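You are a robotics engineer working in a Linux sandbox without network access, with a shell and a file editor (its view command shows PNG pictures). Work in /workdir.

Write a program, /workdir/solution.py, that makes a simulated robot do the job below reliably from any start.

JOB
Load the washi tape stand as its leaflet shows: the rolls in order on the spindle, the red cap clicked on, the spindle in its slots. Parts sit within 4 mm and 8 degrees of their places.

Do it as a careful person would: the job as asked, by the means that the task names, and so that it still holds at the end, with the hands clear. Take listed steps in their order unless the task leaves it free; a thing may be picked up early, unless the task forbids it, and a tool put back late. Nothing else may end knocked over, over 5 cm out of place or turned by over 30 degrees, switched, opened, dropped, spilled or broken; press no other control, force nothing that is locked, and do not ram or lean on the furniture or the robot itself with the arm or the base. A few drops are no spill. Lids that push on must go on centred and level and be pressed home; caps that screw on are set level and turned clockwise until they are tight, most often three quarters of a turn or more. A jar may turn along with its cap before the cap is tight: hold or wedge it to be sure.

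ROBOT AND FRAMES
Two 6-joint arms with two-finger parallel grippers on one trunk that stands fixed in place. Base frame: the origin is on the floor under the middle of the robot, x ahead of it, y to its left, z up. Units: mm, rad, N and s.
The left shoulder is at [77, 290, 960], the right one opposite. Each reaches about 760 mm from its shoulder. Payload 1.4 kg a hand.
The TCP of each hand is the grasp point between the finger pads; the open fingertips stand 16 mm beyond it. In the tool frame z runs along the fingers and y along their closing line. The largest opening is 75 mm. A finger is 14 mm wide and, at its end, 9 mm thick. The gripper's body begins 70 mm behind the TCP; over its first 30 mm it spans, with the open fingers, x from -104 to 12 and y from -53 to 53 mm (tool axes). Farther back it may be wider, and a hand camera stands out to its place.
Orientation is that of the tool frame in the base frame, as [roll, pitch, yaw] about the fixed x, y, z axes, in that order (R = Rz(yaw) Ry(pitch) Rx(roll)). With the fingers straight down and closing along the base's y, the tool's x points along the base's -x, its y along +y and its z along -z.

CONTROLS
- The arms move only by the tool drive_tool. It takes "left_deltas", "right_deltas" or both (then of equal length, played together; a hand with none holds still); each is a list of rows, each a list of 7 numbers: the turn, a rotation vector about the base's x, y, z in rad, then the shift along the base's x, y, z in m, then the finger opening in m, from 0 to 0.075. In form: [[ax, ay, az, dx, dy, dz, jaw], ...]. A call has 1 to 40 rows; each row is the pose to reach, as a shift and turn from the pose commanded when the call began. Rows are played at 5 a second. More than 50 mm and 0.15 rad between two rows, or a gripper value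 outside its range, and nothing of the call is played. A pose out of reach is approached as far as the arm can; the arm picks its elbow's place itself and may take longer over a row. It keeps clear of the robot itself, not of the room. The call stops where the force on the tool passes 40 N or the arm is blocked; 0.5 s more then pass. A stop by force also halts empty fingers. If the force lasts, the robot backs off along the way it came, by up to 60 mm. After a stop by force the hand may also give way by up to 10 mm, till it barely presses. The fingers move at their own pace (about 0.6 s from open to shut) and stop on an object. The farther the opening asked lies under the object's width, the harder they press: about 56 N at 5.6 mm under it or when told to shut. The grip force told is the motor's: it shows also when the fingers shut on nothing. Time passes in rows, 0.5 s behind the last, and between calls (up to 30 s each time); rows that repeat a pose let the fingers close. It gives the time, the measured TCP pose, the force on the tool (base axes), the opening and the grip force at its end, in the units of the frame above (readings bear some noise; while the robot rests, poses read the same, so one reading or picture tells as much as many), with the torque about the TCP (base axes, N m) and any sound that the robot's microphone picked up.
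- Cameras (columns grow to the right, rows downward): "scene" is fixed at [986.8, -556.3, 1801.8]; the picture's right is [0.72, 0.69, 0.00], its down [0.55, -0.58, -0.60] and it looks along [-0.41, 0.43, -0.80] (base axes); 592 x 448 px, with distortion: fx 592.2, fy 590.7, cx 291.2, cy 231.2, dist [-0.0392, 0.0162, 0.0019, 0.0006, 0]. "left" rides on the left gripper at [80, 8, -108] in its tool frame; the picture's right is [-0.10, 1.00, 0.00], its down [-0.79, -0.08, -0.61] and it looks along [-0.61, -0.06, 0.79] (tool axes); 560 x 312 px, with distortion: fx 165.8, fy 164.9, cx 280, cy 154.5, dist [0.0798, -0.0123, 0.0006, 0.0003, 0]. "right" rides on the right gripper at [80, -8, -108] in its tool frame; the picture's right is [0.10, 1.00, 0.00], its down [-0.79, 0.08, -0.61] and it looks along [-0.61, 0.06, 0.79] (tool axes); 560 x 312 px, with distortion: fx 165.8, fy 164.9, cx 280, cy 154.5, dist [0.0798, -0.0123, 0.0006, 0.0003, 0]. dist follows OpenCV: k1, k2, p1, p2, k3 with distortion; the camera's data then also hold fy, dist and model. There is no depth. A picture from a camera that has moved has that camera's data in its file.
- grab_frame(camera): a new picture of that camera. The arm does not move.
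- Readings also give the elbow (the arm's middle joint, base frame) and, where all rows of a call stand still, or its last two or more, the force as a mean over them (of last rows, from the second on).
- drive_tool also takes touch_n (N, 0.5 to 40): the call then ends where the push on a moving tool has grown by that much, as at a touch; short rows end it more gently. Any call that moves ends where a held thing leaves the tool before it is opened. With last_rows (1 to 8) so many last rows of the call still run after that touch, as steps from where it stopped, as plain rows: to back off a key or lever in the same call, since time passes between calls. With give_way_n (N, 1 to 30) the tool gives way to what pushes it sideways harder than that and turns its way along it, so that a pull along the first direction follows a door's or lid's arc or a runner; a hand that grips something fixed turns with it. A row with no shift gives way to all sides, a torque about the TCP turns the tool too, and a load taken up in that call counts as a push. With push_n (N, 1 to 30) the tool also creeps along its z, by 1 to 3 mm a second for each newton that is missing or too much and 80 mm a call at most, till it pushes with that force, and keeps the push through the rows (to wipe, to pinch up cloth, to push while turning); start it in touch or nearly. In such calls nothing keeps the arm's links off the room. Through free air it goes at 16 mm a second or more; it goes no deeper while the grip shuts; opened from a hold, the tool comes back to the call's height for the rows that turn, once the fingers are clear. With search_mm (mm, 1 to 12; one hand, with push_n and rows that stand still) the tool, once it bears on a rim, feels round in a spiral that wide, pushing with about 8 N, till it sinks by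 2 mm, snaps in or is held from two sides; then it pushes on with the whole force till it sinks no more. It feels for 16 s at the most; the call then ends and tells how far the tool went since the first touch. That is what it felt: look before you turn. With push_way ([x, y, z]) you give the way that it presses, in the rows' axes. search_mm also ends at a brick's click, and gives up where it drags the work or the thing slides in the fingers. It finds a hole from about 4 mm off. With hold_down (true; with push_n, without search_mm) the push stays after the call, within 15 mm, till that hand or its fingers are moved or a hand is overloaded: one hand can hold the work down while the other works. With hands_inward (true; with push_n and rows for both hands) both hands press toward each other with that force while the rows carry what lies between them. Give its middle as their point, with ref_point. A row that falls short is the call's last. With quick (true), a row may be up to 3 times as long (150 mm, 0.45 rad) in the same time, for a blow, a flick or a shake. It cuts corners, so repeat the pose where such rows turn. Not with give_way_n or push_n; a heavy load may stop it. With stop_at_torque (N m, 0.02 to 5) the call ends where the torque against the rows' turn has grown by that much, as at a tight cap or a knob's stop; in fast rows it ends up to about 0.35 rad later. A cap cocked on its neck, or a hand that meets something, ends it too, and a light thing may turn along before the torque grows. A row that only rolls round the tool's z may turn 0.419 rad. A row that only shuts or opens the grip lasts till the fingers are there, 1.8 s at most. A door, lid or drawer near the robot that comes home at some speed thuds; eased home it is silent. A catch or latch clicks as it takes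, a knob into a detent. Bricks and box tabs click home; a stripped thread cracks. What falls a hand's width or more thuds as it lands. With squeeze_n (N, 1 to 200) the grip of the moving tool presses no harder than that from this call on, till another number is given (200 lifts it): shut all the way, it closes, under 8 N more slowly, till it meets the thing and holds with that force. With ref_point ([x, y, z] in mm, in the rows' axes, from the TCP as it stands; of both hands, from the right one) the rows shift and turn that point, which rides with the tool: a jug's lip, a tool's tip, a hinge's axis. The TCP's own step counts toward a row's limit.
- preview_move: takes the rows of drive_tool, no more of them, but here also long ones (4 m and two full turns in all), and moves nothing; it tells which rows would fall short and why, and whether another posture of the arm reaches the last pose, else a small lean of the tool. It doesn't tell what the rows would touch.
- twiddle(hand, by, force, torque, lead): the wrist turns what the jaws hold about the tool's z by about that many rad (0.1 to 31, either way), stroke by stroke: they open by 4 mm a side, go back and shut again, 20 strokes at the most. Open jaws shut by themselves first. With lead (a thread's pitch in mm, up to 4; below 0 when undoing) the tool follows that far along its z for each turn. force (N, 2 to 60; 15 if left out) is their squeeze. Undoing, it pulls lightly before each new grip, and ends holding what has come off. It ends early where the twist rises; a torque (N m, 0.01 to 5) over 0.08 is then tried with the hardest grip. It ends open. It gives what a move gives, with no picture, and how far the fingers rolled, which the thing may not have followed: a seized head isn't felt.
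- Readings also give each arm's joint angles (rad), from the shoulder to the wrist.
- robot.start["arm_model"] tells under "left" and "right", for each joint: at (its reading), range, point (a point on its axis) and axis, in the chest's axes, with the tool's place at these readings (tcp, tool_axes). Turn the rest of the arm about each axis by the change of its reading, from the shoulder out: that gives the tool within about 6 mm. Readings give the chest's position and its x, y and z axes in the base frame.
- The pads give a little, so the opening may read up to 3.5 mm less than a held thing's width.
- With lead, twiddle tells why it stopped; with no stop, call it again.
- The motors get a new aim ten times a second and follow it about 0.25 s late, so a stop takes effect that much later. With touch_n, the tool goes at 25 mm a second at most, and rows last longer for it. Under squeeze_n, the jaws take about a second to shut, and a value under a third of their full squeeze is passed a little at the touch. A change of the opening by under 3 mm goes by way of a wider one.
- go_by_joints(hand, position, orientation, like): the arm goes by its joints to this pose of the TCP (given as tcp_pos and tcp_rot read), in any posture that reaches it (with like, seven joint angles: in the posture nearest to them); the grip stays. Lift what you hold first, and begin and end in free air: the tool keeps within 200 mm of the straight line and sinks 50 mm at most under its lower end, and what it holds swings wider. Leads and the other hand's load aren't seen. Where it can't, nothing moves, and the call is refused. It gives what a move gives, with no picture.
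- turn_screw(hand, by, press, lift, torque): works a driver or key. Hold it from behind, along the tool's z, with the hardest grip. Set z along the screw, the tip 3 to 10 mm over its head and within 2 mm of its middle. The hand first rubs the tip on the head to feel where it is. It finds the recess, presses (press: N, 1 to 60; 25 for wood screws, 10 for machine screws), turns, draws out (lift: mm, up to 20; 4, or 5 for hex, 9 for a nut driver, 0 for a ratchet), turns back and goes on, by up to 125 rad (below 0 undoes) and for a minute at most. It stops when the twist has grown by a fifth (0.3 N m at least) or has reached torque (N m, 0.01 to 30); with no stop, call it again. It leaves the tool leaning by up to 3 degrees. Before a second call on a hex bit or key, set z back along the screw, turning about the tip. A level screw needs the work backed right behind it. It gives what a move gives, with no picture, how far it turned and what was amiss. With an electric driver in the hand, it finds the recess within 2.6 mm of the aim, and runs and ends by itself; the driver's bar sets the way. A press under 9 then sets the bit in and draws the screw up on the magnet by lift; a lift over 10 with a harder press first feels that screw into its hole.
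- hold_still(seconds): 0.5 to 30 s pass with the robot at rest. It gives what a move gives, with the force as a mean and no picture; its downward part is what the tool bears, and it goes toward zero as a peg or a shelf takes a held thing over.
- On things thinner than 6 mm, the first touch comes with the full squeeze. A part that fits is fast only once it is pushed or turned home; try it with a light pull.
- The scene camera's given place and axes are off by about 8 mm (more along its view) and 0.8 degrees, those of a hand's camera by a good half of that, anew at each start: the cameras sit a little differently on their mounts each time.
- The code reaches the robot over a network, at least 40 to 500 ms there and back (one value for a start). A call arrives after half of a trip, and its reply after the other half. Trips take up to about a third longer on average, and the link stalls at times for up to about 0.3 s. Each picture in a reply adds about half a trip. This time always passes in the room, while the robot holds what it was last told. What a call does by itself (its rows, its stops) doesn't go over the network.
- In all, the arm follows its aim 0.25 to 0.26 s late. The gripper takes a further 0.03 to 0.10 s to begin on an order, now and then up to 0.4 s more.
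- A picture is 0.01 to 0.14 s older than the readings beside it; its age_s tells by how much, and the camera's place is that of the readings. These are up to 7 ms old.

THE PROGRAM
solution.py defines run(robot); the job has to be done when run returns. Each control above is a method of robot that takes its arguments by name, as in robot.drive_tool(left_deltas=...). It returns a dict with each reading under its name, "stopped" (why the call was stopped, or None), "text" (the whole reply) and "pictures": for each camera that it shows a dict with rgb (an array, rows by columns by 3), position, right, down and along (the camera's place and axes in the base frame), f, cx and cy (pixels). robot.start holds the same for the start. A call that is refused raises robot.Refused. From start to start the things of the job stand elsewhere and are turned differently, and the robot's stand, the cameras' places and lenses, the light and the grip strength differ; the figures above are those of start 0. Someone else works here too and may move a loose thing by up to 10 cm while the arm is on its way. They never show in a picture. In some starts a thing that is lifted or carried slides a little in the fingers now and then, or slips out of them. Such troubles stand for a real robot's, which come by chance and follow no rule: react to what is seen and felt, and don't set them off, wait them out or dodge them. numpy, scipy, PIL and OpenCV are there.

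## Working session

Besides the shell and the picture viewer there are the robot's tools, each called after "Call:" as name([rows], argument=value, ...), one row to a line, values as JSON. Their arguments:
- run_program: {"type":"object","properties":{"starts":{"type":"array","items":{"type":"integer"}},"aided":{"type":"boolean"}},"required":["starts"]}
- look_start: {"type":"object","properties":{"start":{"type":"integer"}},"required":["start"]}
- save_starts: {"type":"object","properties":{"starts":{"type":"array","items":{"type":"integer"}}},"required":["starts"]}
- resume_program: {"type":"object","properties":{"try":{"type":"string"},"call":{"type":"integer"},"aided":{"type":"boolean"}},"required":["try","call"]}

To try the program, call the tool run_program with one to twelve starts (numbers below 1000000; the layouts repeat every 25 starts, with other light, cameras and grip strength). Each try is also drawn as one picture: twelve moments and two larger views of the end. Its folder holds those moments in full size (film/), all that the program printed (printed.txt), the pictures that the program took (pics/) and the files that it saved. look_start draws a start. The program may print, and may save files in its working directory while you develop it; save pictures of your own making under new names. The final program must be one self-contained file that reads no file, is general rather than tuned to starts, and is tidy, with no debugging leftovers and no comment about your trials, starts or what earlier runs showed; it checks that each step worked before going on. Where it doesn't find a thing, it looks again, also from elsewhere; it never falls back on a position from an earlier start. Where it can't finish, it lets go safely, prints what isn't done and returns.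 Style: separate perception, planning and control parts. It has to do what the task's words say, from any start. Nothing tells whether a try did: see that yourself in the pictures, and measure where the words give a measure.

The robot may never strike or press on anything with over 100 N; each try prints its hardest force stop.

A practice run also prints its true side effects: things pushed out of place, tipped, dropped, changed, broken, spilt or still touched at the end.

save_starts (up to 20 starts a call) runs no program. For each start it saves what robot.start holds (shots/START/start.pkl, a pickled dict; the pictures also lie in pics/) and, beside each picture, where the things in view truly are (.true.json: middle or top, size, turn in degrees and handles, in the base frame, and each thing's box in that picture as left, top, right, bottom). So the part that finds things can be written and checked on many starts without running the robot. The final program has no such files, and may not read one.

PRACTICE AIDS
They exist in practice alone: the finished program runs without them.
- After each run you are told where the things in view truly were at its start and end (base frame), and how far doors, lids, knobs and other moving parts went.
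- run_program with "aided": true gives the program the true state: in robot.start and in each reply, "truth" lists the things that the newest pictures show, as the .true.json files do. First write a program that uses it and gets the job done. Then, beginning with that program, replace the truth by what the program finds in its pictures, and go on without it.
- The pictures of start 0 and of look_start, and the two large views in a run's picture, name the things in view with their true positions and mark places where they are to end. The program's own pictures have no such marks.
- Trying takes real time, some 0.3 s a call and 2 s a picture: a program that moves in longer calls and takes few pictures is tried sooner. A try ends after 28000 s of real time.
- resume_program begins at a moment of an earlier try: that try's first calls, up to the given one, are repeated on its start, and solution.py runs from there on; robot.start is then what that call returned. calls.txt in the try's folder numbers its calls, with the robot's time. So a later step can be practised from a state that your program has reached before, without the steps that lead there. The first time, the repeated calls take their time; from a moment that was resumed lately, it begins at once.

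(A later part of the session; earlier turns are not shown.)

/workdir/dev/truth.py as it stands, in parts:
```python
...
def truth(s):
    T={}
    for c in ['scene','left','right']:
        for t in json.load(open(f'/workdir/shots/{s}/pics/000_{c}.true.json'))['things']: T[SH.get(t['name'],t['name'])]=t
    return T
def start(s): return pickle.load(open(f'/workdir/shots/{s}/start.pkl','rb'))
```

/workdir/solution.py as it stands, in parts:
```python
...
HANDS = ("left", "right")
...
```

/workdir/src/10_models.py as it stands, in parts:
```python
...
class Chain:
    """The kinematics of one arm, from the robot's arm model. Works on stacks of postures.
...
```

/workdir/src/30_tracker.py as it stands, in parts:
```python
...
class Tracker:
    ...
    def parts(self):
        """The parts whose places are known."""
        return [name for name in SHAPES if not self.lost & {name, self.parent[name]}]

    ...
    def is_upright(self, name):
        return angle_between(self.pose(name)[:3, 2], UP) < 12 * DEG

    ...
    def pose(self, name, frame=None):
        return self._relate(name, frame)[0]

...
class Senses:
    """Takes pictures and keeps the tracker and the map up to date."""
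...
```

```bash
cd /workdir && cat src/60_job.py dev/wrap.py dev/lib.py dev/truth.py dev/t_plan.py dev/t_stock.py dev/runlog.py; ls runs; ls runs/011*; cp -r src src_bak1
```

```text
# ======================================================================================
# The job
# ======================================================================================

class Job:
    MOST_SETBACKS = 8

    def __init__(self, robot):
        chains = {hand: Chain(robot.start, hand) for hand in HANDS}
        self.senses = Senses(robot, chains)
        self.tracker, self.look = self.senses.tracker, self.senses.look
        self.planner = Planner(self.tracker, self.senses.ground)
        self.arms = {hand: Arm(robot, hand, self.tracker) for hand in HANDS}

    def run(self):
        for attempt in range(self.MOST_SETBACKS):
            try:
                if attempt:
                    self.recover()
                return self.work()
            except Setback as setback:
                print("Setback:", setback)

    def work(self):
        for name in (*LEAFLET_ORDER, "cap"):
            if self.tracker.parent.get(name) != "spindle":
                self.thread(name)
        self.lay_in()

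    def recover(self):
        for hand, arm in self.arms.items():
            held = [name for name in self.tracker.parts() if self.tracker.parent[name] == hand]
            if held and arm.opening < 10:
                self.tracker.forget(held.pop())
            if not held and arm.jaw == 0:
                arm.set_jaw(60)
            if arm.tool()[2, 3] < TABLE_Z + 150:
                arm.glide(shifted(arm.tool(), (TABLE_Z + 150 - arm.tool()[2, 3]) * UP), 12)
            arm.anchor()
        self.senses.survey()
        if len(self.tracker.parts()) < len(SHAPES):
            for hand in HANDS:
                self.park(hand)
            self.senses.survey()
        if len(self.tracker.parts()) < len(SHAPES):
            raise Setback("something is missing")

    def go(self, hand, tool):
        arm = self.arms[hand]
        way = self.planner.way(hand, tool, max(arm.opening, arm.jaw))
        if way is None:
            raise Setback("no way")
        arm.travel(way)

    def park(self, hand):
        tool = self.planner.parking(hand)
        if np.linalg.norm(self.arms[hand].tool()[:3, 3] - tool[:3, 3]) > 40:
            self.go(hand, tool)

    def expect(self, sources, *names):
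        seen = self.look(*sources)
        for name in names:
            if not seen.intersection([name] if name != "spindle" else self.tracker.riders(name)):
                raise Setback(f"the {name} is not where it should be")

    def pick(self, name, choice):
        hand, grip, tracker = choice.hand, choice.grip, self.tracker
        arm = self.arms[hand]
        self.park(other_hand(hand))
        planned = tracker.pose(name)
        top = max(carry(tracker.pose(n), SHAPES[n].corners)[:, 2].max() for n in tracker.riders(name))
        rise = max(25, top + 28 - choice.pick[2, 3])
        arm.jaw = grip.opening
        self.go(hand, shifted(choice.pick, (rise + 15) * UP))
        self.expect([hand], name)
        tool = aligned(choice.pick, planned, tracker.pose(name))
        arm.settle(shifted(tool, rise * UP), 1.5)
        self.expect([hand], name)
        arm.glide(aligned(choice.pick, planned, tracker.pose(name)))
        self.expect([hand], name)
        arm.set_jaw(0)
        if not -4.5 < arm.opening - grip.width < 2.5:
            raise Setback(f"missed {name}")
        held = tracker.pose(name, hand)
        axis = unit(held[:3, 2] * (1, 0, 1))
        held = rigid(held[:3, 3] * (1, 0, 1), swing(held[:3, 2], axis) @ held[:3, :3])
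        tracker.put(name, hand, held, spread(2, 2))
        arm.glide(shifted(arm.tool(), 25 * UP), 8)
        self.expect([hand], name)

    def line_up(self, hand, name, base, goal, height, tolerance):
        arm, tracker = self.arms[hand], self.tracker
        tracker.loosen(name, spread(2, 2))
        for turn_ in range(5):
            self.expect([hand] + ["scene"] * (turn_ == 0), name, base)
            tool = aligned(arm.tool(), tracker.pose(name), shifted(tracker.pose(base) @ goal, height * UP))
            if turn_ and np.linalg.norm((tool[:3, 3] - arm.tool()[:3, 3])[:2]) < tolerance:
                return shifted(tool, -height * UP)
            arm.settle(tool)
        raise Setback("can't line up")

    def thread(self, name):
        tracker, planner = self.tracker, self.planner
        seat = seat_height(name)
        drops = (0,) if name == "cap" else (2,) if seat > 30 else (2, 10, 18)
        goals = lambda: [tracker.pose("spindle") @ rigid((seat + drop) * UP) for drop in drops]
        rise = max(HOVER, PEG_TOP + 15 - seat)
        if tracker.holder(name) is None:
            choice = planner.transfer(name, grips_for(name), goals(), rise)
            if choice.hand is None:
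                raise Setback("no plan")
            self.pick(name, choice)
        hand = tracker.holder(name)
        arm = self.arms[hand]
        _, tool, goal = planner.placing(hand, name, goals(), rise)
        goal = inverse(tracker.pose("spindle")) @ goal
        self.go(hand, shifted(tool, (PEG_TOP + 22 - goal[2, 3]) * UP))
        tool = self.line_up(hand, name, "spindle", goal, PEG_TOP + 4 - goal[2, 3], 1.0 if name == "cap" else 1.5)
        if name == "cap":
            arm.glide(shifted(tool, 4 * UP), 3)
            self.look(hand)
            for force in (3, 6, 10, 14, 18, 23, 28, 34):
                arm.press(tool, force)
                self.look(hand)
                if "click" in arm.reply["text"]:
                    break
            arm._play(np.array([arm._bearing(arm._posture_for(tool))] * 3))
        else:
            arm.glide(shifted(tool, (BARREL_TOP - 10 - goal[2, 3]) * UP), 4)
            self.expect([hand], name, "spindle")
            arm.glide(tool)
        arm.set_jaw(arm.opening + 15)
        tracker.put(name, "spindle", rigid(seat * UP), spread((1, 1, 0.5), 0.7))
        tracker.loosen("spindle", spread_on_table(tracker.pose("spindle"), 2, 0))
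        arm.glide(shifted(arm.tool(), (PEG_TOP + 25 - seat) * UP), 12)
        self.expect([hand], name)

    def lay_in(self):
        tracker, planner = self.tracker, self.planner
        if tracker.holder("spindle") is None:
            choice = planner.transfer("spindle", grips_for("spindle", True), slot_poses(tracker.pose("stand")))
            if choice.hand is None:
                raise Setback("no plan")
            self.pick("spindle", choice)
        hand = tracker.holder("spindle")
        arm = self.arms[hand]
        arm.weight = 1.0
        _, tool, goal = planner.placing(hand, "spindle", slot_poses(tracker.pose("stand")), HOVER)
        goal = inverse(tracker.pose("stand")) @ goal
        self.go(hand, shifted(tool, 60 * UP))
        tool = self.line_up(hand, "spindle", "stand", goal, 42, 1.5)
        arm.glide(shifted(tool, 2 * UP), 4)
        self.look(hand)
        arm.weight = 0.0
        arm.set_jaw(arm.opening + 15)
        tracker.put("spindle", "stand", goal, spread(2, 2))
        arm.glide(shifted(arm.tool(), 60 * UP), 10)
        self.look(hand)
        self.park(hand)
        self.look("scene")


def run(robot):
    Job(robot).run()


# ---- DEV WRAPPER (not part of the final program)
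import pickle as _pk, time as _tm, traceback as _tb
np.set_printoptions(suppress=True, linewidth=200, precision=1)
_SH={'tape stand':'stand','tape spindle':'spindle','yellow washi tape roll':'yellow','teal washi tape roll':'teal','pink washi tape roll':'pink','blue washi tape roll':'blue','spindle cap':'cap'}
_LOG=[]; _TR=[]; _G={}
def _t(*a): _TR.append(f"[{len(_LOG)-1}] "+' '.join(str(x) for x in a))
def _pack(o):
    o=dict(o); o['pictures']={c:{**p,'rgb':cv2.imencode('.png',np.asarray(p['rgb']))[1]} for c,p in (o.get('pictures') or {}).items()}; return o
class _Robot:
    def __init__(s,r): s.r=r; s.start=r.start; s.Refused=r.Refused; _LOG.append(('start',{},_pack(r.start)))
    def __getattr__(s,n):
        def f(**k):
            o=getattr(s.r,n)(**k); _LOG.append((n,k,_pack(o))); _G['last']=o
            odd={a:b for a,b in o.items() if not(a.startswith(('left_','right_','chest','left joints','right joints')) or a in('t','text','pictures','truth','stopped','taken'))}
            if odd or o.get('stopped'): _t('   ODD',n,o.get('stopped'),odd)
            return o
        return f
def _wrap(cls,name,before=None,after=None):
    if not hasattr(cls,name): return
    f=getattr(cls,name)
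    def g(self,*a,**k):
        if before: before(self,*a,**k)
        r=f(self,*a,**k)
        if after: after(self,r,*a,**k)
        return r
    setattr(cls,name,g)
def _miss(arm,tool):
    now=arm.tool(); return f"miss {now[:3,3]-tool[:3,3]} {np.degrees(rotvec_of(now[:3,:3]@tool[:3,:3].T))} F {arm.reply[arm.hand+'_force']}"
def _follow(v,seen,names):
    tr=v.tracker; s=' '.join(f"{n[:2]}{m.quality*100:.0f}"+('' if n in seen else f'!{m.in_view:.1f}') for n,m in v.matches.items() if m.in_view>.05)
    T={_SH[t['name']]:t for t in _G.get('last',{}).get('truth',[]) or [] if t['name'] in _SH}
    held=[n for n in tr.parts() if tr.parent[n] in HANDS]
    for n in held:
        b='stand' if n=='spindle' else 'spindle'
        if not tr.knows(b): continue
        mid=lambda k: carry(tr.pose(k),[0,0,SHAPES[k].middle[2]])
        s+=f" | {n}-{b} {mid(n)-mid(b)} sd {np.sqrt(np.diag(tr.doubt(n,b)))[:3]} tilt {np.degrees(angle_between(tr.pose(n)[:3,2],UP)):.1f}"
        if n in T and b in T: s+=f" TRUE {np.array(T[n]['centre'])-T[b]['centre']} tilt {T[n].get('tilt')}/{T[b].get('tilt')}"
    _t('  look',v.camera[:5],s)
_wrap(View,'follow',after=_follow)
_wrap(Arm,'settle',after=lambda a,r,tool,*x,**k:_t('  settle',_miss(a,tool),'fr',(a.friction*1000).round(),'sag',(a.sag*1000).round()))
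_wrap(Arm,'glide',after=lambda a,r,tool,*x,**k:_t('  glide',_miss(a,tool)))
_wrap(Arm,'press',after=lambda a,r,tool,f,*x,**k:_t('  press',f,_miss(a,tool),'M',a.reply[a.hand+'_moment']))
_wrap(Arm,'travel',after=lambda a,r,c:_t('  travel',a.hand,len(c),a.tool()[:3,3].round(),_miss(a,a.chain.tool(c[-1]))))
_wrap(Arm,'set_jaw',after=lambda a,r,o:_t('  jaw',round(o),a.opening,a.reply[a.hand+'_gripper_force']))
_wrap(Planner,'transfer',after=lambda p,c,n,*a,**k:_t('PLAN',n,f'{c.cost:.1f}',c.hand,c.grip and c.grip.tilt,p.tracker.pose(n)[:3,3].round()))
_wrap(Planner,'placing',after=lambda p,r,h,n,*a,**k:_t('PLACE',n,f'{r[0]:.1f}',r[2][:3,3].round()))
_wrap(Setback,'__init__',after=lambda s,r,*a:_t('SETBACK',*a))
_real_run=run
def run(robot):
    t0=_tm.time(); c0=_tm.process_time()
    try: _real_run(_Robot(robot))
    except Exception as e:
        _t(_tb.format_exc()); print('EXC',repr(e),_tb.format_exc()[-300:])
    finally:
        print('calls',len(_LOG),'pics',sum(n=='grab_frame' for n,_,_ in _LOG),'real %.0f cpu %.0f'%(_tm.time()-t0,_tm.process_time()-c0),'t',max(o.get('t',0) for _,_,o in _LOG))
        open('trace.txt','w').write('\n'.join(_TR)+'\n'); _pk.dump(_LOG,open('log.pkl','wb'))
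import os
os.environ['OMP_NUM_THREADS']=os.environ['OPENBLAS_NUM_THREADS']='1'
import glob,pickle,sys,time
for _f in sorted(glob.glob('/workdir/src/*.py')): exec(compile(open(_f).read(),_f,'exec'))
from truth import truth,start,SH
np.set_printoptions(suppress=True,linewidth=170,precision=2)
import json, pickle, numpy as np
SH={'tape stand':'stand','tape spindle':'spindle','yellow washi tape roll':'yellow','teal washi tape roll':'teal','pink washi tape roll':'pink','blue washi tape roll':'blue','spindle cap':'cap','tape stand leaflet':'leaflet'}
def truth(s):
    T={}
    for c in ['scene','left','right']:
        for t in json.load(open(f'/workdir/shots/{s}/pics/000_{c}.true.json'))['things']: T[SH.get(t['name'],t['name'])]=t
    return T
def start(s): return pickle.load(open(f'/workdir/shots/{s}/start.pkl','rb'))
from lib import *
import os
class R: pass
def senses(s):
    f=f'/tmp/senses{s}.pkl'
    if not os.path.exists(f):
        r=R(); r.start=st=start(s); S=Senses(r,{h:Chain(st,h) for h in HANDS}); pickle.dump((S.tracker,S.ground),open(f,'wb'))
    return pickle.load(open(f,'rb'))
if __name__=='__main__':
  for s in map(int,sys.argv[1:]):
    tr,g=senses(s); t0=time.time(); P=Planner(tr,g); o=''
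    for n in LEAFLET_ORDER+('cap',):
        h=seat_height(n); goals=[shifted(tr.pose('spindle'),(h+d)*UP) for d in ((2,) if h>30 else (2,12,22))]
        c=P.transfer(n,grips_for(n),goals,rise=max(HOVER,PEG_TOP+15-h))
        o+=f" {n[:2]} {c.cost:4.1f}"+(f"{c.hand[0]}{c.grip.tilt:2d}" if c.hand else '   ')
        tr.put(n,'spindle',rigid(h*UP),spread(1,1))
    c=P.transfer('spindle',grips_for('spindle',True),slot_poses(tr.pose('stand')))
    o+=f" | {c.cost:4.1f}"+(f" {c.hand[0]} {c.grip.tilt} h{carry(c.grip.tool,PAD)[2]:.0f}" if c.hand else '')
    print(s,o,'%.1fs'%(time.time()-t0),flush=True)
from lib import *
class R: pass
ims=[]
for s in map(int,sys.argv[2:]):
    r=R(); r.start=st=start(s); T=truth(s); t0=time.time()
    S=Senses(r,{h:Chain(st,h) for h in HANDS}); tr=S.tracker
    e=np.array([tr.pose(n)[:2,3]-T[n]['centre'][:2] for n in tr.parts()])
    print(s,len(tr.parts()),'err %.1f'%np.abs(e).max(),'%.1fs'%(time.time()-t0),flush=True)
    pickle.dump(S.ground,open(f'/tmp/ground{s}.pkl','wb'))
    g=S.ground; im=np.full(g.SIZE+(3,),60,np.uint8); im[g.bare>0]=150; im[g.taken>0]=(120,120,200); im[g.blocked>0]=(0,0,255)
    im=cv2.resize(im,None,fx=2,fy=2,interpolation=cv2.INTER_NEAREST)
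    px=lambda p: (int((p[1]+705)/5),int((p[0]-195)/5))
    for n,t in T.items():
        if n in SHAPES: cv2.circle(im,px(t['centre']),5,(0,255,0),1)
        elif 'leaflet' in n: 
            R_=turn(np.radians(t['yaw'])*UP)[:2,:2]; c=[px(t['centre'][:2]+R_@(np.array(k)*t['size'][:2])/2) for k in((1,1),(1,-1),(-1,-1),(-1,1))]; cv2.polylines(im,[np.array(c)],True,(255,255,0),1)
        else: cv2.circle(im,px(t['centre']),int(t['size'][0]/10),(255,255,0),1)
    ims.append(cv2.copyMakeBorder(im[::-1,::-1].copy(),2,2,2,2,0))
cv2.imwrite(sys.argv[1],np.vstack([np.hstack(ims[i:i+5]) for i in range(0,len(ims),5)]))
from lib import *
def load(run):
    L=pickle.load(open(glob.glob(f'/workdir/runs/{run}*/log.pkl')[0],'rb'))
    for n,k,o in L:
        for p in o['pictures'].values(): p['rgb']=cv2.imdecode(p['rgb'],1)
    return L
def moves(L):
    """yield (index, hand, q before, aims, q after)"""
    st=L[0][2]; ch={h:Chain(st,h) for h in HANDS}; cmd={h:pose_from_reading(st,h) for h in HANDS}; q={h:ch[h].rest for h in HANDS}
    for i,(n,k,o) in enumerate(L):
        if n!='drive_tool': continue
        for h in HANDS:
            if h+'_deltas' not in k: continue
            r=np.array(k[h+'_deltas']); P=rigid(cmd[h][:3,3]+r[:,3:6]*1000,Rotation.from_rotvec(r[:,:3]).as_matrix()@cmd[h][:3,:3]); cmd[h]=P[-1]
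            aims=ch[h].solve(P)[0]; after=ch[h].solve(pose_from_reading(o,h),aims[-1])[0]
            yield i,h,q[h],aims,after,o; q[h]=after
002_start1
004_start0
005_start0
006_start0
007_start25
008_start16
009_start12
009_start16
009_start3
009_start7
010_start3
011_start12
011_start16
011_start23
011_start24
011_start3
011_start7
012_start23
013_start0
014_start23
015_start23
016_start23
017_start0
017_start23
runs/011_start12:
calls.txt
film
film.png
log.pkl
pics
printed.txt
solution.py
trace.txt

runs/011_start16:
calls.txt
film
film.png
log.pkl
pics
printed.txt
solution.py
trace.txt

runs/011_start23:
calls.txt
film
film.png
log.pkl
pics
printed.txt
solution.py
trace.txt

runs/011_start24:
calls.txt
film
film.png
log.pkl
pics
printed.txt
solution.py
trace.txt

runs/011_start3:
calls.txt
film
film.png
log.pkl
pics
printed.txt
solution.py
trace.txt

runs/011_start7:
calls.txt
film
film.png
log.pkl
pics
printed.txt
solution.py
trace.txt
```

View /workdir/start0/pics/000_scene.png

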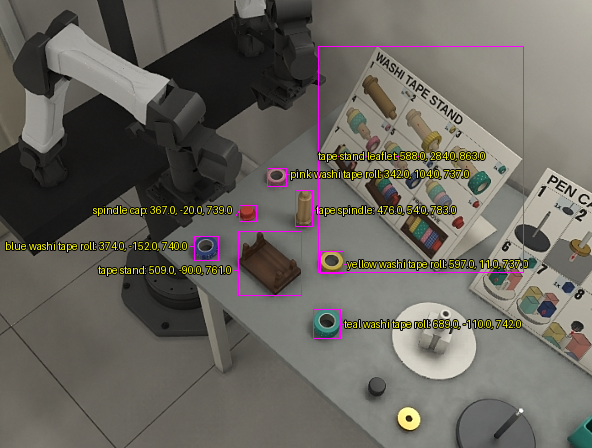

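```bash
cd /workdir && cut -c1-210 runs/011_start16/trace.txt | head -150
```

```text
[0]   look scene 
[0]   look left  
[0]   look right 
[0]   look scene st91
[0]   look left  st84
[0]   look right st84
[0]   look scene sp85
[0]   look left  sp96
[0]   look right sp98
[0]   look scene ca98
[0]   look left  ca99
[0]   look right ca98
[0]   look scene ye94
[0]   look left  ye96
[0]   look right ye93
[0]   look scene te97
[0]   look left  te97
[0]   look right te92
[0]   look scene pi85
[0]   look left  pi95
[0]   look right pi99
[0]   look left  bl85
[0]   look scene bl59
[0]   look right bl97
[0] PLAN yellow 0.3 left 28 [349. -32. 730.]
[1]   travel right 2 [ 240. -315. 1017.] miss [0.1 0.3 1.8] [-0.2 -0.6 -0.3] F [-0.4, 0.4, 0.9]
[2]   travel left 3 [345. -25. 788.] miss [-1.7  4.5 -2.6] [ 0.6  0.5 -0.1] F [-0.2, 0.3, -0.3]
[3]   look left  st50 sp57 ye97 te89
[6]   settle miss [ 0.1  0.1 -0.2] [ 0.1  0.1 -0. ] F [0.5, -0.8, 0.6] fr [ 9. 21. 17. 20. 16. 14.] sag [ 2. -1. -3. -2.  3.  2.]
[7]   look left  st72 sp99 ye96 te87
[8]   glide miss [-1.   0.1  0.9] [ 0.  -0.  -0.1] F [-1.6, 1.0, 1.1]
[9]   look left  st69 sp97 ye88 te85!0.1
[10]   jaw 0 46.3 51.1
[11]   glide miss [ 0.3  0.3 -2.9] [ 0.4  0.3 -0. ] F [0.7, -0.4, -0.8]
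[12]   look left  st75 sp99 ye88 te93 | yellow-spindle [ -49.1 -108.4  -23. ] sd [18.9  8.6  0.5] tilt 0.7 TRUE [ -48. -109.  -23.] tilt 1/0
[12] PLACE yellow 0.0 [397.  76. 765.]
[13]   travel left 4 [393.  77. 876.] miss [-0.6 -0.3 -3.1] [ 0.2  0.1 -0.4] F [-0.3, 0.3, -0.8]
[14]   look left  st80 sp93 ye91 te85 pi98 | yellow-spindle [-1.  -2.8 79.2] sd [0.6 0.6 0.5] tilt 0.4 TRUE [ 0. -4. 79.] tilt 1/0
[15]   look scene st89 sp86 ca96 ye82 te97 pi90 bl57 | yellow-spindle [-0.5 -3.1 78.7] sd [0.6 0.5 0.4] tilt 0.5 TRUE [ 0. -4. 79.] tilt 1/0
[17]   settle miss [ 0.   0.1 -0.3] [ 0.1 -0.1 -0.2] F [0.1, 0.0, -0.5] fr [ 9. 21. 17. 22. 15. 14.] sag [ 3. -2. -2. -4.  3.  2.]
[18]   look left  st75 sp95 ye90 te89 pi98 | yellow-spindle [ 0.3  0.5 65. ] sd [0.3 0.4 0.4] tilt 0.1 TRUE [ 1.  0. 65.] tilt 0/0
[19]   glide miss [ 0.1 -0.3  0.5] [-0.  -0.1 -0.1] F [-1.4, 0.7, -0.3]
[20]   look left  st80 sp82 ye90 te91 pi97 | yellow-spindle [ 0.1  0.4 38.7] sd [0.3 0.3 0.4] tilt 0.2 TRUE [ 1.  0. 37.] tilt 0/1
[21]   glide miss [-0.3  0.  -0.5] [ 0.2  0.1 -0.1] F [0.8, -0.7, -0.1]
[22]   jaw 61 60.9 0.0
[23]   glide miss [0.9 0.3 1.9] [-0.  -0.2 -0. ] F [1.1, 0.0, -0.6]
[24]   look left  st88 sp81 ye98 te96 pi99
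[24] PLAN teal 0.0 right 20 [470. -61. 730.]
[25]   travel left 2 [ 239.  315. 1017.] miss [-1.6 -0.1  2.1] [ 0.1 -0.5  0.2] F [-0.6, -0.6, 0.2]
[26]   travel right 2 [469. -61. 798.] miss [0.5 1.4 0.2] [ 0.  -0.2  0.4] F [1.2, 1.3, 0.6]
[27]   look right st76 sp81 ye95 te98 pi95 bl89
[30]   settle miss [1.6 0.6 0.5] [-0.  -0.2  0.2] F [1.8, 0.3, -0.1] fr [ 7. 21. 18. 19. 14. 14.] sag [-0. -1. -2.  0.  1.  3.]
[31]   look right st72 sp84 ye95 te98 pi99 bl89
[32]   glide miss [-0.4 -0.5  0.5] [ 0.1  0.  -0.2] F [-2.1, -1.2, 0.4]
[33]   look right st82 sp92 ye88 te97 pi98 bl89
[34]   jaw 0 50.7 51.1
[35]   glide miss [-1.3 -0.8 -3.3] [-0.3  0.6  0. ] F [2.5, 1.2, -0.1]
[36]   look right st57 sp90 ye92 te97 pi98 bl91 | teal-spindle [  72.5 -136.8  -19.1] sd [20.8 11.   0.6] tilt 0.7 TRUE [  73. -136.  -19.] tilt 1/0
[36] PLACE teal 0.0 [397.  78. 764.]
[37]   travel right 4 [394.  77. 883.] miss [-2.2  0.4 -1.7] [-0.4  0.3 -0.3] F [-0.4, -0.1, 0.1]
[38]   look right st87 sp60 ca99 ye98 te98 pi96 bl98 | teal-spindle [-4.7  0.3 85.1] sd [0.5 0.8 0.5] tilt 0.8 TRUE [-4.  2. 84.] tilt 1/0
[39]   look scene st91 sp57 ca97 ye95 te95 pi98 bl61 | teal-spindle [-4.4  0.5 84.8] sd [0.5 0.8 0.4] tilt 0.7 TRUE [-4.  2. 84.] tilt 1/0
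[40]   settle miss [-0.4 -0.6 -0.1] [-0.  0. -0.] F [-1.1, -0.2, -1.1] fr [ 7. 22. 16. 18. 14. 14.] sag [-0.  0. -4.  1.  1.  3.]
[41]   look right st88 sp59 ca99 ye97 te97 pi95 bl95 | teal-spindle [ 0.3 -1.7 69.7] sd [0.3 0.3 0.4] tilt 0.2 TRUE [ 1.  0. 69.] tilt 0/0
[43]   settle miss [ 0.5  0.2 -0.3] [ 0.   0.1 -0.2] F [-0.9, -1.3, -1.3] fr [ 7. 19. 21. 22. 14. 13.] sag [ 0. -3.  3. -3.  2.  1.]
[44]   look right st87 sp55 ca0!0.1 ye98 te98 pi95 bl98 | teal-spindle [ 0.6  0.1 69.7] sd [0.3 0.3 0.3] tilt 0.5 TRUE [ 2.  2. 69.] tilt 1/0
[45]   glide miss [-0.8 -0.7  0.8] [0.  0.1 0. ] F [-1.4, -0.8, -0.4]
[46]   look right st85 sp51 ca99 ye98 te98 pi92 bl99 | teal-spindle [-0.5 -0.9 44. ] sd [0.2 0.3 0.3] tilt 0.5 TRUE [ 1.  0. 44.] tilt 1/0
[47]   glide miss [-0.9 -1.6  0.6] [-0.1  0.1 -0.2] F [-0.4, -1.1, -0.4]
[48]   jaw 66 65.4 0.1
[49]   glide miss [-0.3 -1.7 -3.1] [-0.4  0.3  0.1] F [2.3, 2.7, 0.5]
[50]   look right st88 sp79 ca0!0.1 ye43 te97 pi100 bl99
[50] PLAN pink 0.7 left 12 [501. 116. 730.]
[51]   travel right 2 [ 237. -314. 1016.] miss [-2.9  1.5  0.5] [-0.1  0.3  0. ] F [-0.7, 1.0, -1.5]
[52]   travel left 2 [502. 115. 793.] miss [ 1.7 -2.   2.9] [-0.2 -0.6 -0.1] F [-2.8, 1.6, -0.1]
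[53]   look left  st91 sp72!0.1 te98 pi93
[55]   settle miss [ 0.7 -0.5  0.9] [-0.  -0.3  0.1] F [-3.9, 2.3, -0.7] fr [ 8. 23. 15. 19. 14. 13.] sag [ 2.  2. -4.  0.  1.  1.]
[56]   look left  st88 sp50!0.1 ye0!0.1 te91 pi93
[57]   glide miss [ 0.9 -0.8  1.1] [-0.  -0.2 -0.2] F [-1.7, 0.1, 0.5]
[58]   look left  st92 ye3!0.1 te92 pi91
[59]   jaw 0 44.7 50.3
[60]   glide miss [-2.6  1.9 -3.8] [0.3 0.5 0. ] F [-1.4, 0.0, -1.0]
[61]   look left  st90 sp52!0.1 ye15!0.1 te96 pi93 | pink-spindle [ 99.6  38.1 -25.6] sd [ 5.6 14.5  0.7] tilt 1.0 TRUE [100.  38. -25.] tilt 1/0
[61] PLACE pink 0.3 [397.  80. 789.]
[62]   travel left 3 [397.  79. 878.] miss [-0.8 -0.4 -2.1] [ 0.   0.3 -0.2] F [0.7, -0.6, 0.5]
[63]   look left  st72 sp70 ye0!0.1 te96 pi97 bl99 | pink-spindle [-1.3  0.4 80.8] sd [0.5 0.5 0.7] tilt 1.1 TRUE [-1.  1. 81.] tilt 1/0
[64]   look scene st90 sp52 ca97 ye46 te88 pi91 bl68 | pink-spindle [-1.2  0.3 80.6] sd [0.4 0.4 0.5] tilt 1.1 TRUE [-1.  1. 81.] tilt 1/0
[66]   settle miss [ 0.4  0.1 -0.5] [0.1 0.1 0.1] F [0.2, 0.3, 0.8] fr [ 9. 21. 16. 19. 15. 13.] sag [ 2. -1. -3.  0.  2.  1.]
[67]   look left  st72 sp64 ye18!0.1 te96 pi96 bl100 | pink-spindle [ 0.5 -0.2 65. ] sd [0.4 0.3 0.5] tilt 0.4 TRUE [ 1.  0. 65.] tilt 0/0
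[68]   glide miss [ 0.6 -0.4  0.1] [0.1 0.1 0. ] F [-2.1, 0.8, -0.4]
[69]   look left  st71 sp41 ye40 te95 pi97 bl99 | pink-spindle [ 0.9 -0.3 38. ] sd [0.3 0.2 0.4] tilt 0.3 TRUE [ 1.  0. 38.] tilt 0/0
[70]   glide miss [-0.  -0.4  1.5] [ 0.   0.1 -0.1] F [0.3, 1.0, -0.4]
[71]   jaw 60 59.4 0.0
[72]   glide miss [ 0.9  0.3 -1.4] [ 0.  0. -0.] F [0.7, -0.6, -0.3]
[73]   look left  st79 sp70 ye0!0.1 te77 pi93 bl0!0.2
[73] PLAN blue 0.4 left 28 [365. 160. 730.]
[74]   travel left 3 [360. 164. 791.] miss [-3.9  1.5 -2. ] [ 0.3  0.4 -0.1] F [-2.2, 0.1, -0.1]
[75]   look left  st76 sp57 ca83 ye68 te84 pi93 bl92
[77]   settle miss [ 0.7 -0.2  0.3] [ 0.1  0.1 -0. ] F [0.1, -0.2, -0.2] fr [ 9. 19. 18. 21. 14. 13.] sag [ 2. -3. -2. -2.  1.  2.]
[78]   look left  st69!0.1 sp47 ca87 ye85 te87 pi87 bl91
[79]   glide miss [-1.1  0.9 -0.5] [ 0.1  0.1 -0.1] F [0.2, 0.4, 1.3]
[80]   look left  st59!0.1 sp46!0.1 ca92 ye86 te85 pi91 bl81
[81]   jaw 0 48.3 51.1
[82]   glide miss [0.8 0.2 0.4] [-0.  -0.1 -0. ] F [1.1, -0.7, -1.1]
[83]   look left  st84 sp40 ca89 ye0!0.2 te87 pi85 bl86 | blue-spindle [-31.7  79.8 -17.6] sd [11.1  4.5  0.5] tilt 0.2 TRUE [-31.  79. -18.] tilt 0/0
[83] PLACE blue 0.5 [397.  80. 804.]
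[84]   travel left 4 [392.  83. 878.] miss [-1.6  0.  -1.1] [-0.2  0.1 -0.7] F [-0.7, 0.0, -0.5]
[85]   look left  st85 sp67 ye60 te79 pi96 bl88 | blue-spindle [-2.5 -1.6 82. ] sd [0.4 0.7 0.5] tilt 1.3 TRUE [-2. -2. 82.] tilt 0/0
[86]   look scene st90 sp46 ca96 ye40 te71 pi86 bl78 | blue-spindle [-2.4 -1.7 81.9] sd [0.3 0.6 0.4] tilt 1.2 TRUE [-1. -2. 83.] tilt 0/0
[88]   settle miss [-0.6 -0.  -0.2] [-0.2  0.1  0. ] F [-0.2, 1.1, -0.4] fr [ 9. 21. 15. 21. 14. 14.] sag [ 2. -1. -4. -2.  2.  2.]
[89]   look left  st83 sp62 ye70 te85 pi95 bl87 | blue-spindle [-0.6 -0.3 67. ] sd [0.3 0.4 0.4] tilt 0.0 TRUE [ 0.  0. 68.] tilt 1/0
[90]   glide miss [ 0.5 -1.   0.2] [0.  0.2 0.1] F [0.0, 0.9, -1.0]
[91]   look left  st78 sp11!0.1 ye73 te86 pi88 bl87 | blue-spindle [ 0.3 -1.1 41.1] sd [0.3 0.4 0.4] tilt 0.3 TRUE [ 1. -1. 41.] tilt 1/0
[92]   glide miss [-0.  -0.6  0.8] [0.1 0.3 0. ] F [-0.3, 0.4, 0.7]
[93]   jaw 63 63.3 0.0
[94]   glide miss [ 1.3 -1.1 -0.3] [-0.2 -0.2 -0.1] F [-0.9, 0.2, 0.0]
[95]   look left  st85 sp43 ye59 te83 pi91 bl92
[95] PLAN cap 0.0 left 12 [281.  83. 730.]
[96]   travel left 3 [280.  85. 794.] miss [0.3 0.8 0.6] [ 0.2 -0.  -0. ] F [-0.5, 1.5, 0.0]
[97]   look left  st77 sp50!0.1 ca94 ye78 te88 pi82 bl80
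[98]   settle miss [ 0.1  0.2 -0.5] [-0.  -0.   0.1] F [0.5, 1.1, 0.0] fr [ 9. 21. 15. 20. 14. 13.] sag [ 3. -1. -5. -1.  2.  2.]
[99]   look left  st75 sp65!0.1 ca98 ye87 te90 pi84 bl77
[100]   glide miss [-0.6 -1.4 -0.3] [-0.2 -0.  -0.3] F [-0.4, 0.8, 0.0]
[101]   look left  st71 sp50!0.1 ca92 ye76 te90 pi78 bl60
[102]   jaw 0 27.0 51.3
[103]   glide miss [ 0.6 -0.1  0.4] [ 0.1  0.1 -0. ] F [1.9, -1.1, -1.1]
[104]   look left  st71 sp68!0.1 ca94 ye84 te87 pi83 bl79 | cap-spindle [-116.     1.7  -19.6] sd [ 0.6 13.4  1.1] tilt 2.2 TRUE [-117.    4.  -19.] tilt 1/0
[104] PLACE cap 0.3 [396.  81. 825.]
[105]   travel left 3 [395.  82. 884.] miss [-0.9  0.2  1.6] [ 0.1 -0.1 -0.1] F [-1.4, 0.9, -0.1]
[106]   look left  st87 sp4!0.3 ca94 ye12!0.1 te60 pi36 bl87 | cap-spindle [-3.1 -2.4 87.7] sd [0.5 1.  1. ] tilt 0.1 TRUE [-3. -2. 88.] tilt 2/0
[107]   look scene st90 sp33!0.3 ca90 ye34!0.4 te71 pi49 bl84 | cap-spindle [-2.8 -2.8 87.1] sd [0.4 0.7 0.6] tilt 0.1 TRUE [-3. -2. 88.] tilt 2/0
[109]   settle miss [-0.1 -0.7  0.3] [ 0.  -0.2 -0.1] F [-1.4, 1.4, -0.5] fr [ 9. 20. 18. 20. 14. 13.] sag [ 2. -2. -1. -1.  1.  1.]
[110]   look left  st84 sp0!0.1 ca95 ye28!0.1 te79 pi73 bl87 | cap-spindle [-0.  -0.3 66.4] sd [0.3 0.5 0.6] tilt 0.4 TRUE [ 0.  1. 67.] tilt 3/0
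[111]   glide miss [ 0.1 -1.1  0.7] [-0.1 -0.3  0.1] F [-1.1, -0.5, -0.1]
[112]   look left  st87 ca93 ye37!0.1 te81 pi78 bl77 | cap-spindle [ 0.1 -0.8 54.3] sd [0.3 0.5 0.6] tilt 0.4 TRUE [ 0.  0. 55.] tilt 3/0
[113]   press 3 miss [-0.5 -0.3  3.3] [-0.  -0.1 -0.1] F [-0.5, -0.1, 1.0] M [0.0, -0.02, 0.03]
[114]   look left  st85 ca93 ye36!0.1 te75 pi67 bl63 | cap-spindle [-0.4 -0.2 53.6] sd [0.3 0.5 0.5] tilt 0.3 TRUE [-1.  1. 53.] tilt 3/0
[115]   press 6 miss [-1.3  0.7  1.4] [0.3 0.1 0. ] F [-0.1, 0.5, 3.8] M [0.04, -0.01, -0.01]
[116]   look left  st86 ca92 ye19!0.1 te65 pi12!0.3 bl39 | cap-spindle [-1.3  0.9 51.5] sd [0.3 0.5 0.5] tilt 0.3 TRUE [-1.  1. 52.] tilt 2/1
[117]   press 10 miss [-0.5  0.7  0.4] [ 0.3 -0.1 -0. ] F [0.1, -0.4, 8.1] M [0.06, 0.02, 0.01]
[118]   look left  st84 ca92 ye23!0.1 te56 pi31!0.3 bl50 | cap-spindle [-0.5  0.8 50.7] sd [0.3 0.4 0.5] tilt 0.4 TRUE [-1.  1. 51.] tilt 2/1
[119]    ODD drive_tool None {'heard': 'snap'}
[119]   press 14 miss [-0.8  0.9 -0.6] [ 0.5 -0.1  0.1] F [0.5, 0.1, 14.2] M [0.16, 0.04, 0.0]
[120]   look left  st84 ca91 ye22!0.1 te55 pi13!0.3 bl43 | cap-spindle [-0.7  1.1 49.7] sd [0.3 0.4 0.5] tilt 0.7 TRUE [ 0.  1. 50.] tilt 2/1
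[121]   press 18 miss [-0.7  0.9 -0.9] [ 0.5 -0.1  0.1] F [0.8, -1.0, 16.0] M [0.13, 0.1, -0.02]
[122]   look left  st83 ca91 ye8!0.1 te37 pi9!0.3 bl34!0.7 | cap-spindle [-0.8  1.4 49.4] sd [0.3 0.4 0.5] tilt 0.8 TRUE [ 0.  2. 50.] tilt 2/1
[123]   press 23 miss [-0.6  1.6 -1.5] [ 0.7 -0.1  0.2] F [0.4, -1.4, 21.3] M [0.09, 0.02, 0.04]
[124]   look left  st82 ca91 ye0!0.1 te15!0.5 pi11!0.3 bl21!0.6 | cap-spindle [-0.7  2.1 48.8] sd [0.4 0.4 0.5] tilt 1.0 TRUE [ 0.  1. 50.] tilt 2/1
[125]   press 28 miss [-2.6  2.5 -4.8] [1.  0.3 0.1] F [-0.7, -0.3, 26.6] M [0.1, 0.05, 0.06]
[126]   look left  st19!0.5 ca92 ye0!0.1 te2!0.6 pi0!0.3 bl23!0.6 | cap-spindle [-2.9  3.2 45.4] sd [0.6 0.5 0.5] tilt 1.3 TRUE [ 0.  1. 51.] tilt 1/1
```

View /workdir/runs/011_start16/film.png

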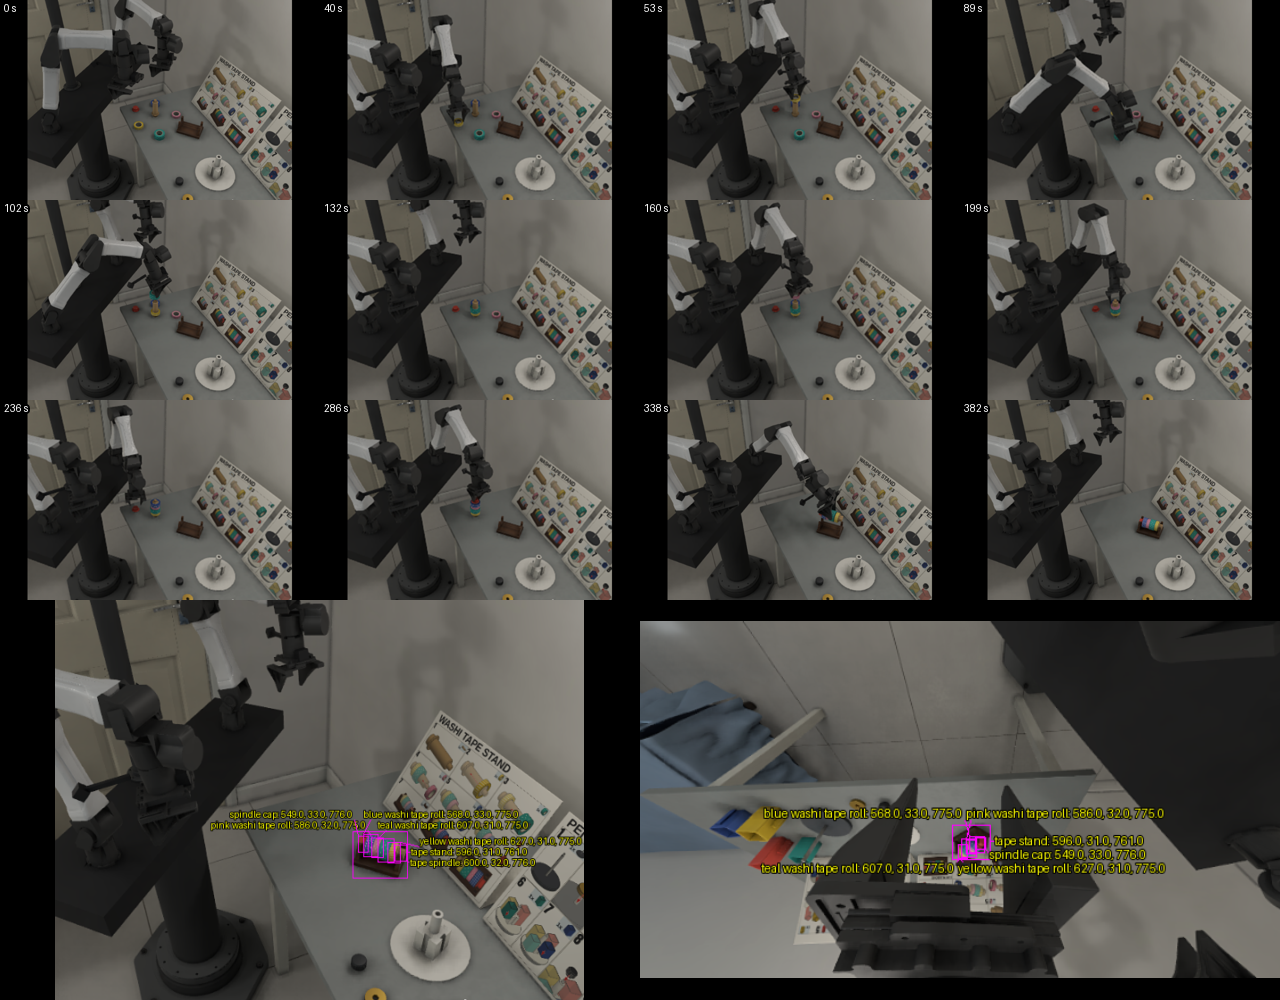

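```bash
cd /workdir && cut -c1-210 runs/011_start16/trace.txt | tail -n +151; for s in 7 12 24; do echo == $s; grep -n -E "SETBACK|PLAN|ODD" runs/011_start$s/trace.txt | cut -c1-200 | head -30; done; ls runs/011_start16/film runs/005_start0/pics | head -40
```

```text
[127]   press 34 miss [-3.9  3.1 -8.1] [1.4 0.7 0. ] F [0.7, -0.8, 30.8] M [0.08, -0.03, 0.04]
[128]   look left  st26!0.4 sp0!0.1 ca92 ye0!0.2 te0!0.6 pi0!0.3 bl14!0.7 | cap-spindle [-4.3  3.9 42.1] sd [0.7 0.6 0.6] tilt 1.8 TRUE [ 0.  1. 51.] tilt 1/1
[130]   jaw 42 42.0 0.0
[131]   glide miss [-0.8  1.2 -1.8] [0.2 0.2 0. ] F [0.1, -0.2, 0.5]
[132]   look left  st82 ca92 ye11!0.1 te84 pi81 bl69
[132] PLAN spindle 0.4 left -40 [395.  81. 730.]
[133]   travel left 4 [390.  75. 885.] miss [-2.5 -0.3  0. ] [-1.2  0.   1. ] F [-2.5, 3.7, -0.8]
[134]   look left  st84 ca90 bl41
[137]   settle miss [-0.6 -0.2  1.4] [-0.   0.  -0.1] F [0.5, 0.1, 0.3] fr [ 7. 24. 13. 17. 17. 12.] sag [ 1.  2. -7.  2.  4.  0.]
[138]   look left  st85 ca86 bl43
[139]   glide miss [ 0.8 -2.5  0.1] [-0.6 -0.5  0.2] F [-1.0, 0.7, 0.4]
[140]   look left  st91 ca91 bl53
[141]   jaw 0 50.3 50.9
[142]   glide miss [-0.3  0.7 -6.4] [ 0.3  0.2 -0.1] F [1.6, -1.9, -1.8]
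[143]   look left  st89 ca95 bl79 | spindle-stand [-204.2   44.6   41.4] sd [0.8 0.7 0.7] tilt 0.4 TRUE [-202.   45.   39.] tilt 1/0
[143] PLACE spindle 0.1 [656.  34. 775.]
[144]   travel left 4 [596.  38. 841.] miss [-3.2  0.8 -1.7] [ 1.   0.6 -0.2] F [0.7, -0.7, -0.3]
[145]   look left  st83 ca94 bl33!0.5 | spindle-stand [-2.4 -2.2 72.7] sd [1.1 1.1 0.9] tilt 88.8 TRUE [-1. -1. 72.] tilt 89/0
[146]   look scene st88 sp61 ca40 ye78 te83 pi50!0.1 bl41 | spindle-stand [-1.8 -2.3 72.5] sd [0.9 0.6 0.4] tilt 88.8 TRUE [-1. -1. 72.] tilt 89/0
[149]   settle miss [ 1.1 -0.9  2. ] [-0.1 -0.4  0.1] F [0.7, -0.8, -1.1] fr [ 7. 25. 18. 24. 16. 12.] sag [ 0.  3. -1. -5.  3. -0.]
[150]   look left  st88 ca96 bl16!0.5 | spindle-stand [ 4.7  1.5 58.4] sd [0.9 0.6 0.4] tilt 89.7 TRUE [ 6.  3. 58.] tilt 90/0
[153]   settle miss [ 2.6 -0.1  0.8] [ 0.  -0.   0.2] F [1.1, -0.3, -1.4] fr [ 9. 23. 20. 24. 17. 13.] sag [ 2.  1.  1. -6.  5.  1.]
[154]   look left  st86 ca78 bl14!0.5 | spindle-stand [ 4.9 -0.3 56.6] sd [0.8 0.6 0.4] tilt 89.4 TRUE [ 6.  1. 56.] tilt 91/0
[157]   settle miss [-0.2  0.4 -0.2] [ 0.1 -0.  -0.1] F [0.7, 0.0, -2.3] fr [ 8. 25. 14. 20. 17. 13.] sag [ 2.  4. -6. -1.  4.  1.]
[158]   look left  st86 ca57 bl8!0.5 | spindle-stand [ 2.8  0.6 56.1] sd [0.8 0.6 0.4] tilt 89.5 TRUE [ 4.  2. 56.] tilt 91/0
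[159]   glide miss [ 0.8 -0.5  2.4] [-0.   0.  -0.1] F [-1.7, 1.2, -0.3]
[160]   look left  st72 ca56 bl18!0.2 | spindle-stand [ 3.4 -0.6 18.3] sd [0.9 0.6 0.4] tilt 89.5 TRUE [ 3.  1. 18.] tilt 91/0
[161]   jaw 65 65.5 0.0
[162]   glide miss [-2.4  0.8 -6.4] [ 0.3  0.5 -0.2] F [-1.0, 0.7, -0.7]
[163]   look left  st71 ca95 te66 pi52 bl67
[164]   travel left 2 [ 240.  316. 1018.] miss [-0.4  0.7  3.5] [ 0.2 -0.6  0.1] F [0.2, -0.5, 1.1]
[165]   look scene st72 sp36 ca49 ye72 te85 pi80 bl58
== 7
25:[0] PLAN yellow 0.4 left 28 [ 375. -153.  730.]
50:[25] PLAN teal 0.2 right 28 [ 568. -151.  730.]
77:[57] PLAN pink 0.7 left 12 [550. 118. 730.]
94:[76] SETBACK the spindle is not where it should be
105:[85] SETBACK the spindle is not where it should be
122:[100] PLAN blue 0.3 left 28 [419. 205. 730.]
144:[123] PLAN cap 0.2 left 12 [377.  83. 730.]
149:[127] SETBACK the cap is not where it should be
157:[131] PLAN cap 6.8 right 53 [433.  62. 730.]
184:[161]    ODD drive_tool stopped in row 5 (right hand): the arm was blocked; the commanded pose is now the measured one {'stops so far': 1, 'stopped in row 5 (right hand)': 'the arm was blocked; th
185:[161] SETBACK the right arm stopped: stopped in row 5 (right hand): the arm was blocked; the commanded pose is now the measured one
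186:[162]    ODD drive_tool None {'stops so far': 1}
188:[163]    ODD go_by_joints None {'stops so far': 1}
193:[167]    ODD drive_tool None {'stops so far': 1}
197:[170]    ODD drive_tool None {'stops so far': 1}
198:[171]    ODD drive_tool None {'stops so far': 1}
199:[172]    ODD drive_tool None {'stops so far': 1}
202:[174]    ODD drive_tool None {'stops so far': 1}
205:[176]    ODD drive_tool None {'stops so far': 1}
208:[178]    ODD drive_tool None {'stops so far': 1}
211:[180]    ODD drive_tool None {'stops so far': 1}
214:[182]    ODD drive_tool stopped in row 5 (right hand): the arm was blocked; the commanded pose is now the measured one {'heard': 'snap', 'stops so far': 2, 'stopped in row 5 (right hand)': 'the ar
215:[182] SETBACK the right arm stopped: stopped in row 5 (right hand): the arm was blocked; the commanded pose is now the measured one
216:[183]    ODD drive_tool None {'stops so far': 2}
218:[184]    ODD go_by_joints None {'stops so far': 2}
222:[188]    ODD drive_tool None {'stops so far': 2}
227:[191] SETBACK something is missing
234:[197] SETBACK something is missing
241:[203] SETBACK something is missing
== 12
25:[0] PLAN yellow 0.6 right 35 [645. -54. 730.]
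50:[29] PLAN teal 0.1 right 20 [ 584. -116.  730.]
72:[53] PLAN pink 0.6 left 12 [519. 186. 730.]
95:[77] PLAN blue 0.1 left 20 [561.  84. 730.]
117:[101] PLAN cap 0.0 right 12 [ 439. -133.  730.]
142:[129]    ODD drive_tool None {'heard': 'snap'}
151:[137]    ODD drive_tool stopped in row 5 (right hand): the arm was blocked; the commanded pose is now the measured one {'stops so far': 1, 'stopped in row 5 (right hand)': 'the arm was blocked; th
152:[137] SETBACK the right arm stopped: stopped in row 5 (right hand): the arm was blocked; the commanded pose is now the measured one
153:[138]    ODD drive_tool None {'stops so far': 1}
155:[139]    ODD go_by_joints None {'stops so far': 1}
159:[143]    ODD drive_tool None {'stops so far': 1}
167:[146] SETBACK something is missing
174:[152] SETBACK something is missing
181:[158] SETBACK something is missing
188:[164] SETBACK something is missing
195:[170] SETBACK something is missing
202:[176] SETBACK something is missing
209:[182] SETBACK something is missing
== 24
25:[0] PLAN yellow 0.3 right 28 [391. -24. 730.]
48:[25] PLAN teal 0.0 right 20 [ 462. -113.  730.]
72:[50] PLAN pink 0.6 right 12 [ 545. -120.  730.]
94:[70] PLAN blue 0.1 left 20 [554. 161. 730.]
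119:[98] PLAN cap 0.4 right 35 [629. -86. 730.]
144:[126]    ODD drive_tool None {'heard': 'snap'}
151:[132]    ODD drive_tool stopped in row 5 (right hand): the arm was blocked; the commanded pose is now the measured one {'stops so far': 1, 'stopped in row 5 (right hand)': 'the arm was blocked; th
152:[132] SETBACK the right arm stopped: stopped in row 5 (right hand): the arm was blocked; the commanded pose is now the measured one
153:[133]    ODD drive_tool None {'stops so far': 1}
155:[134]    ODD go_by_joints None {'stops so far': 1}
168:[138]    ODD drive_tool None {'stops so far': 1}
173:[141] SETBACK something is missing
180:[147] SETBACK something is missing
187:[153] SETBACK something is missing
194:[159] SETBACK something is missing
201:[165] SETBACK something is missing
208:[171] SETBACK something is missing
215:[177] SETBACK something is missing
runs/005_start0/pics:
000_left.json
000_left.png
000_right.json
000_right.png
000_scene.json
000_scene.png
002_left.json
002_left.png
004_left.json
004_left.png
007_left.json
007_left.png
009_left.json
009_left.png
013_right.json
013_right.png
015_right.json
015_right.png
018_right.json
018_right.png
020_right.json
020_right.png
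022_right.json
022_right.png
025_right.json
025_right.png
027_right.json
027_right.png
030_right.json
030_right.png
032_right.json
032_right.png
034_right.json
034_right.png
037_right.json
037_right.png
039_right.json
039_right.png
041_right.json
```

```bash
cd /workdir && cat > dev/t_stock.py <<'EOF'
from lib import *
class R: pass
for s in map(int,sys.argv[1:]):
    r=R(); r.start=st=start(s); T=truth(s); t0=time.time()
    S=Senses(r,{h:Chain(st,h) for h in HANDS}); tr=S.tracker
    e=np.array([tr.pose(n)[:2,3]-T[n]['centre'][:2] for n in tr.parts()])
    print(s,len(tr.parts()),'err %.1f'%np.abs(e).max(),'%.1fs'%(time.time()-t0),[n for n in tr.parts() if not tr.is_upright(n)],flush=True)
    pickle.dump((S.tracker,S.ground),open(f'/tmp/senses{s}.pkl','wb'))
EOF
cd dev && (python3 t_stock.py $(seq 0 2 29) > a.txt 2>&1 & python3 t_stock.py $(seq 1 2 29) > b.txt 2>&1; wait); cat a.txt b.txt | sort -n | paste - - -
```

```text
0 7 err 6.0 9.3s []	1 7 err 2.0 9.9s []	2 7 err 4.6 8.8s []
3 7 err 7.2 9.8s []	4 7 err 14.7 7.6s []	5 7 err 7.4 7.1s []
6 7 err 15.1 7.6s []	7 7 err 7.2 9.2s []	8 7 err 9.7 8.5s []
9 7 err 12.2 6.9s []	10 7 err 9.4 9.6s []	11 7 err 8.2 9.0s []
12 7 err 2.9 9.3s []	13 7 err 9.0 9.3s []	14 7 err 3.4 6.8s []
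15 7 err 10.6 8.9s []	16 7 err 4.4 6.9s []	17 7 err 5.8 6.9s []
18 7 err 3.2 8.0s []	19 7 err 6.8 7.9s []	20 7 err 10.5 4.8s []
21 7 err 5.8 5.1s []	22 7 err 14.9 7.2s []	23 7 err 11.4 8.6s []
24 7 err 5.2 7.6s []	25 7 err 3.5 9.2s []	26 7 err 3.0 9.7s []
27 7 err 4.1 11.1s []	28 7 err 8.4 8.0s []	29 7 err 8.0 6.2s []
```

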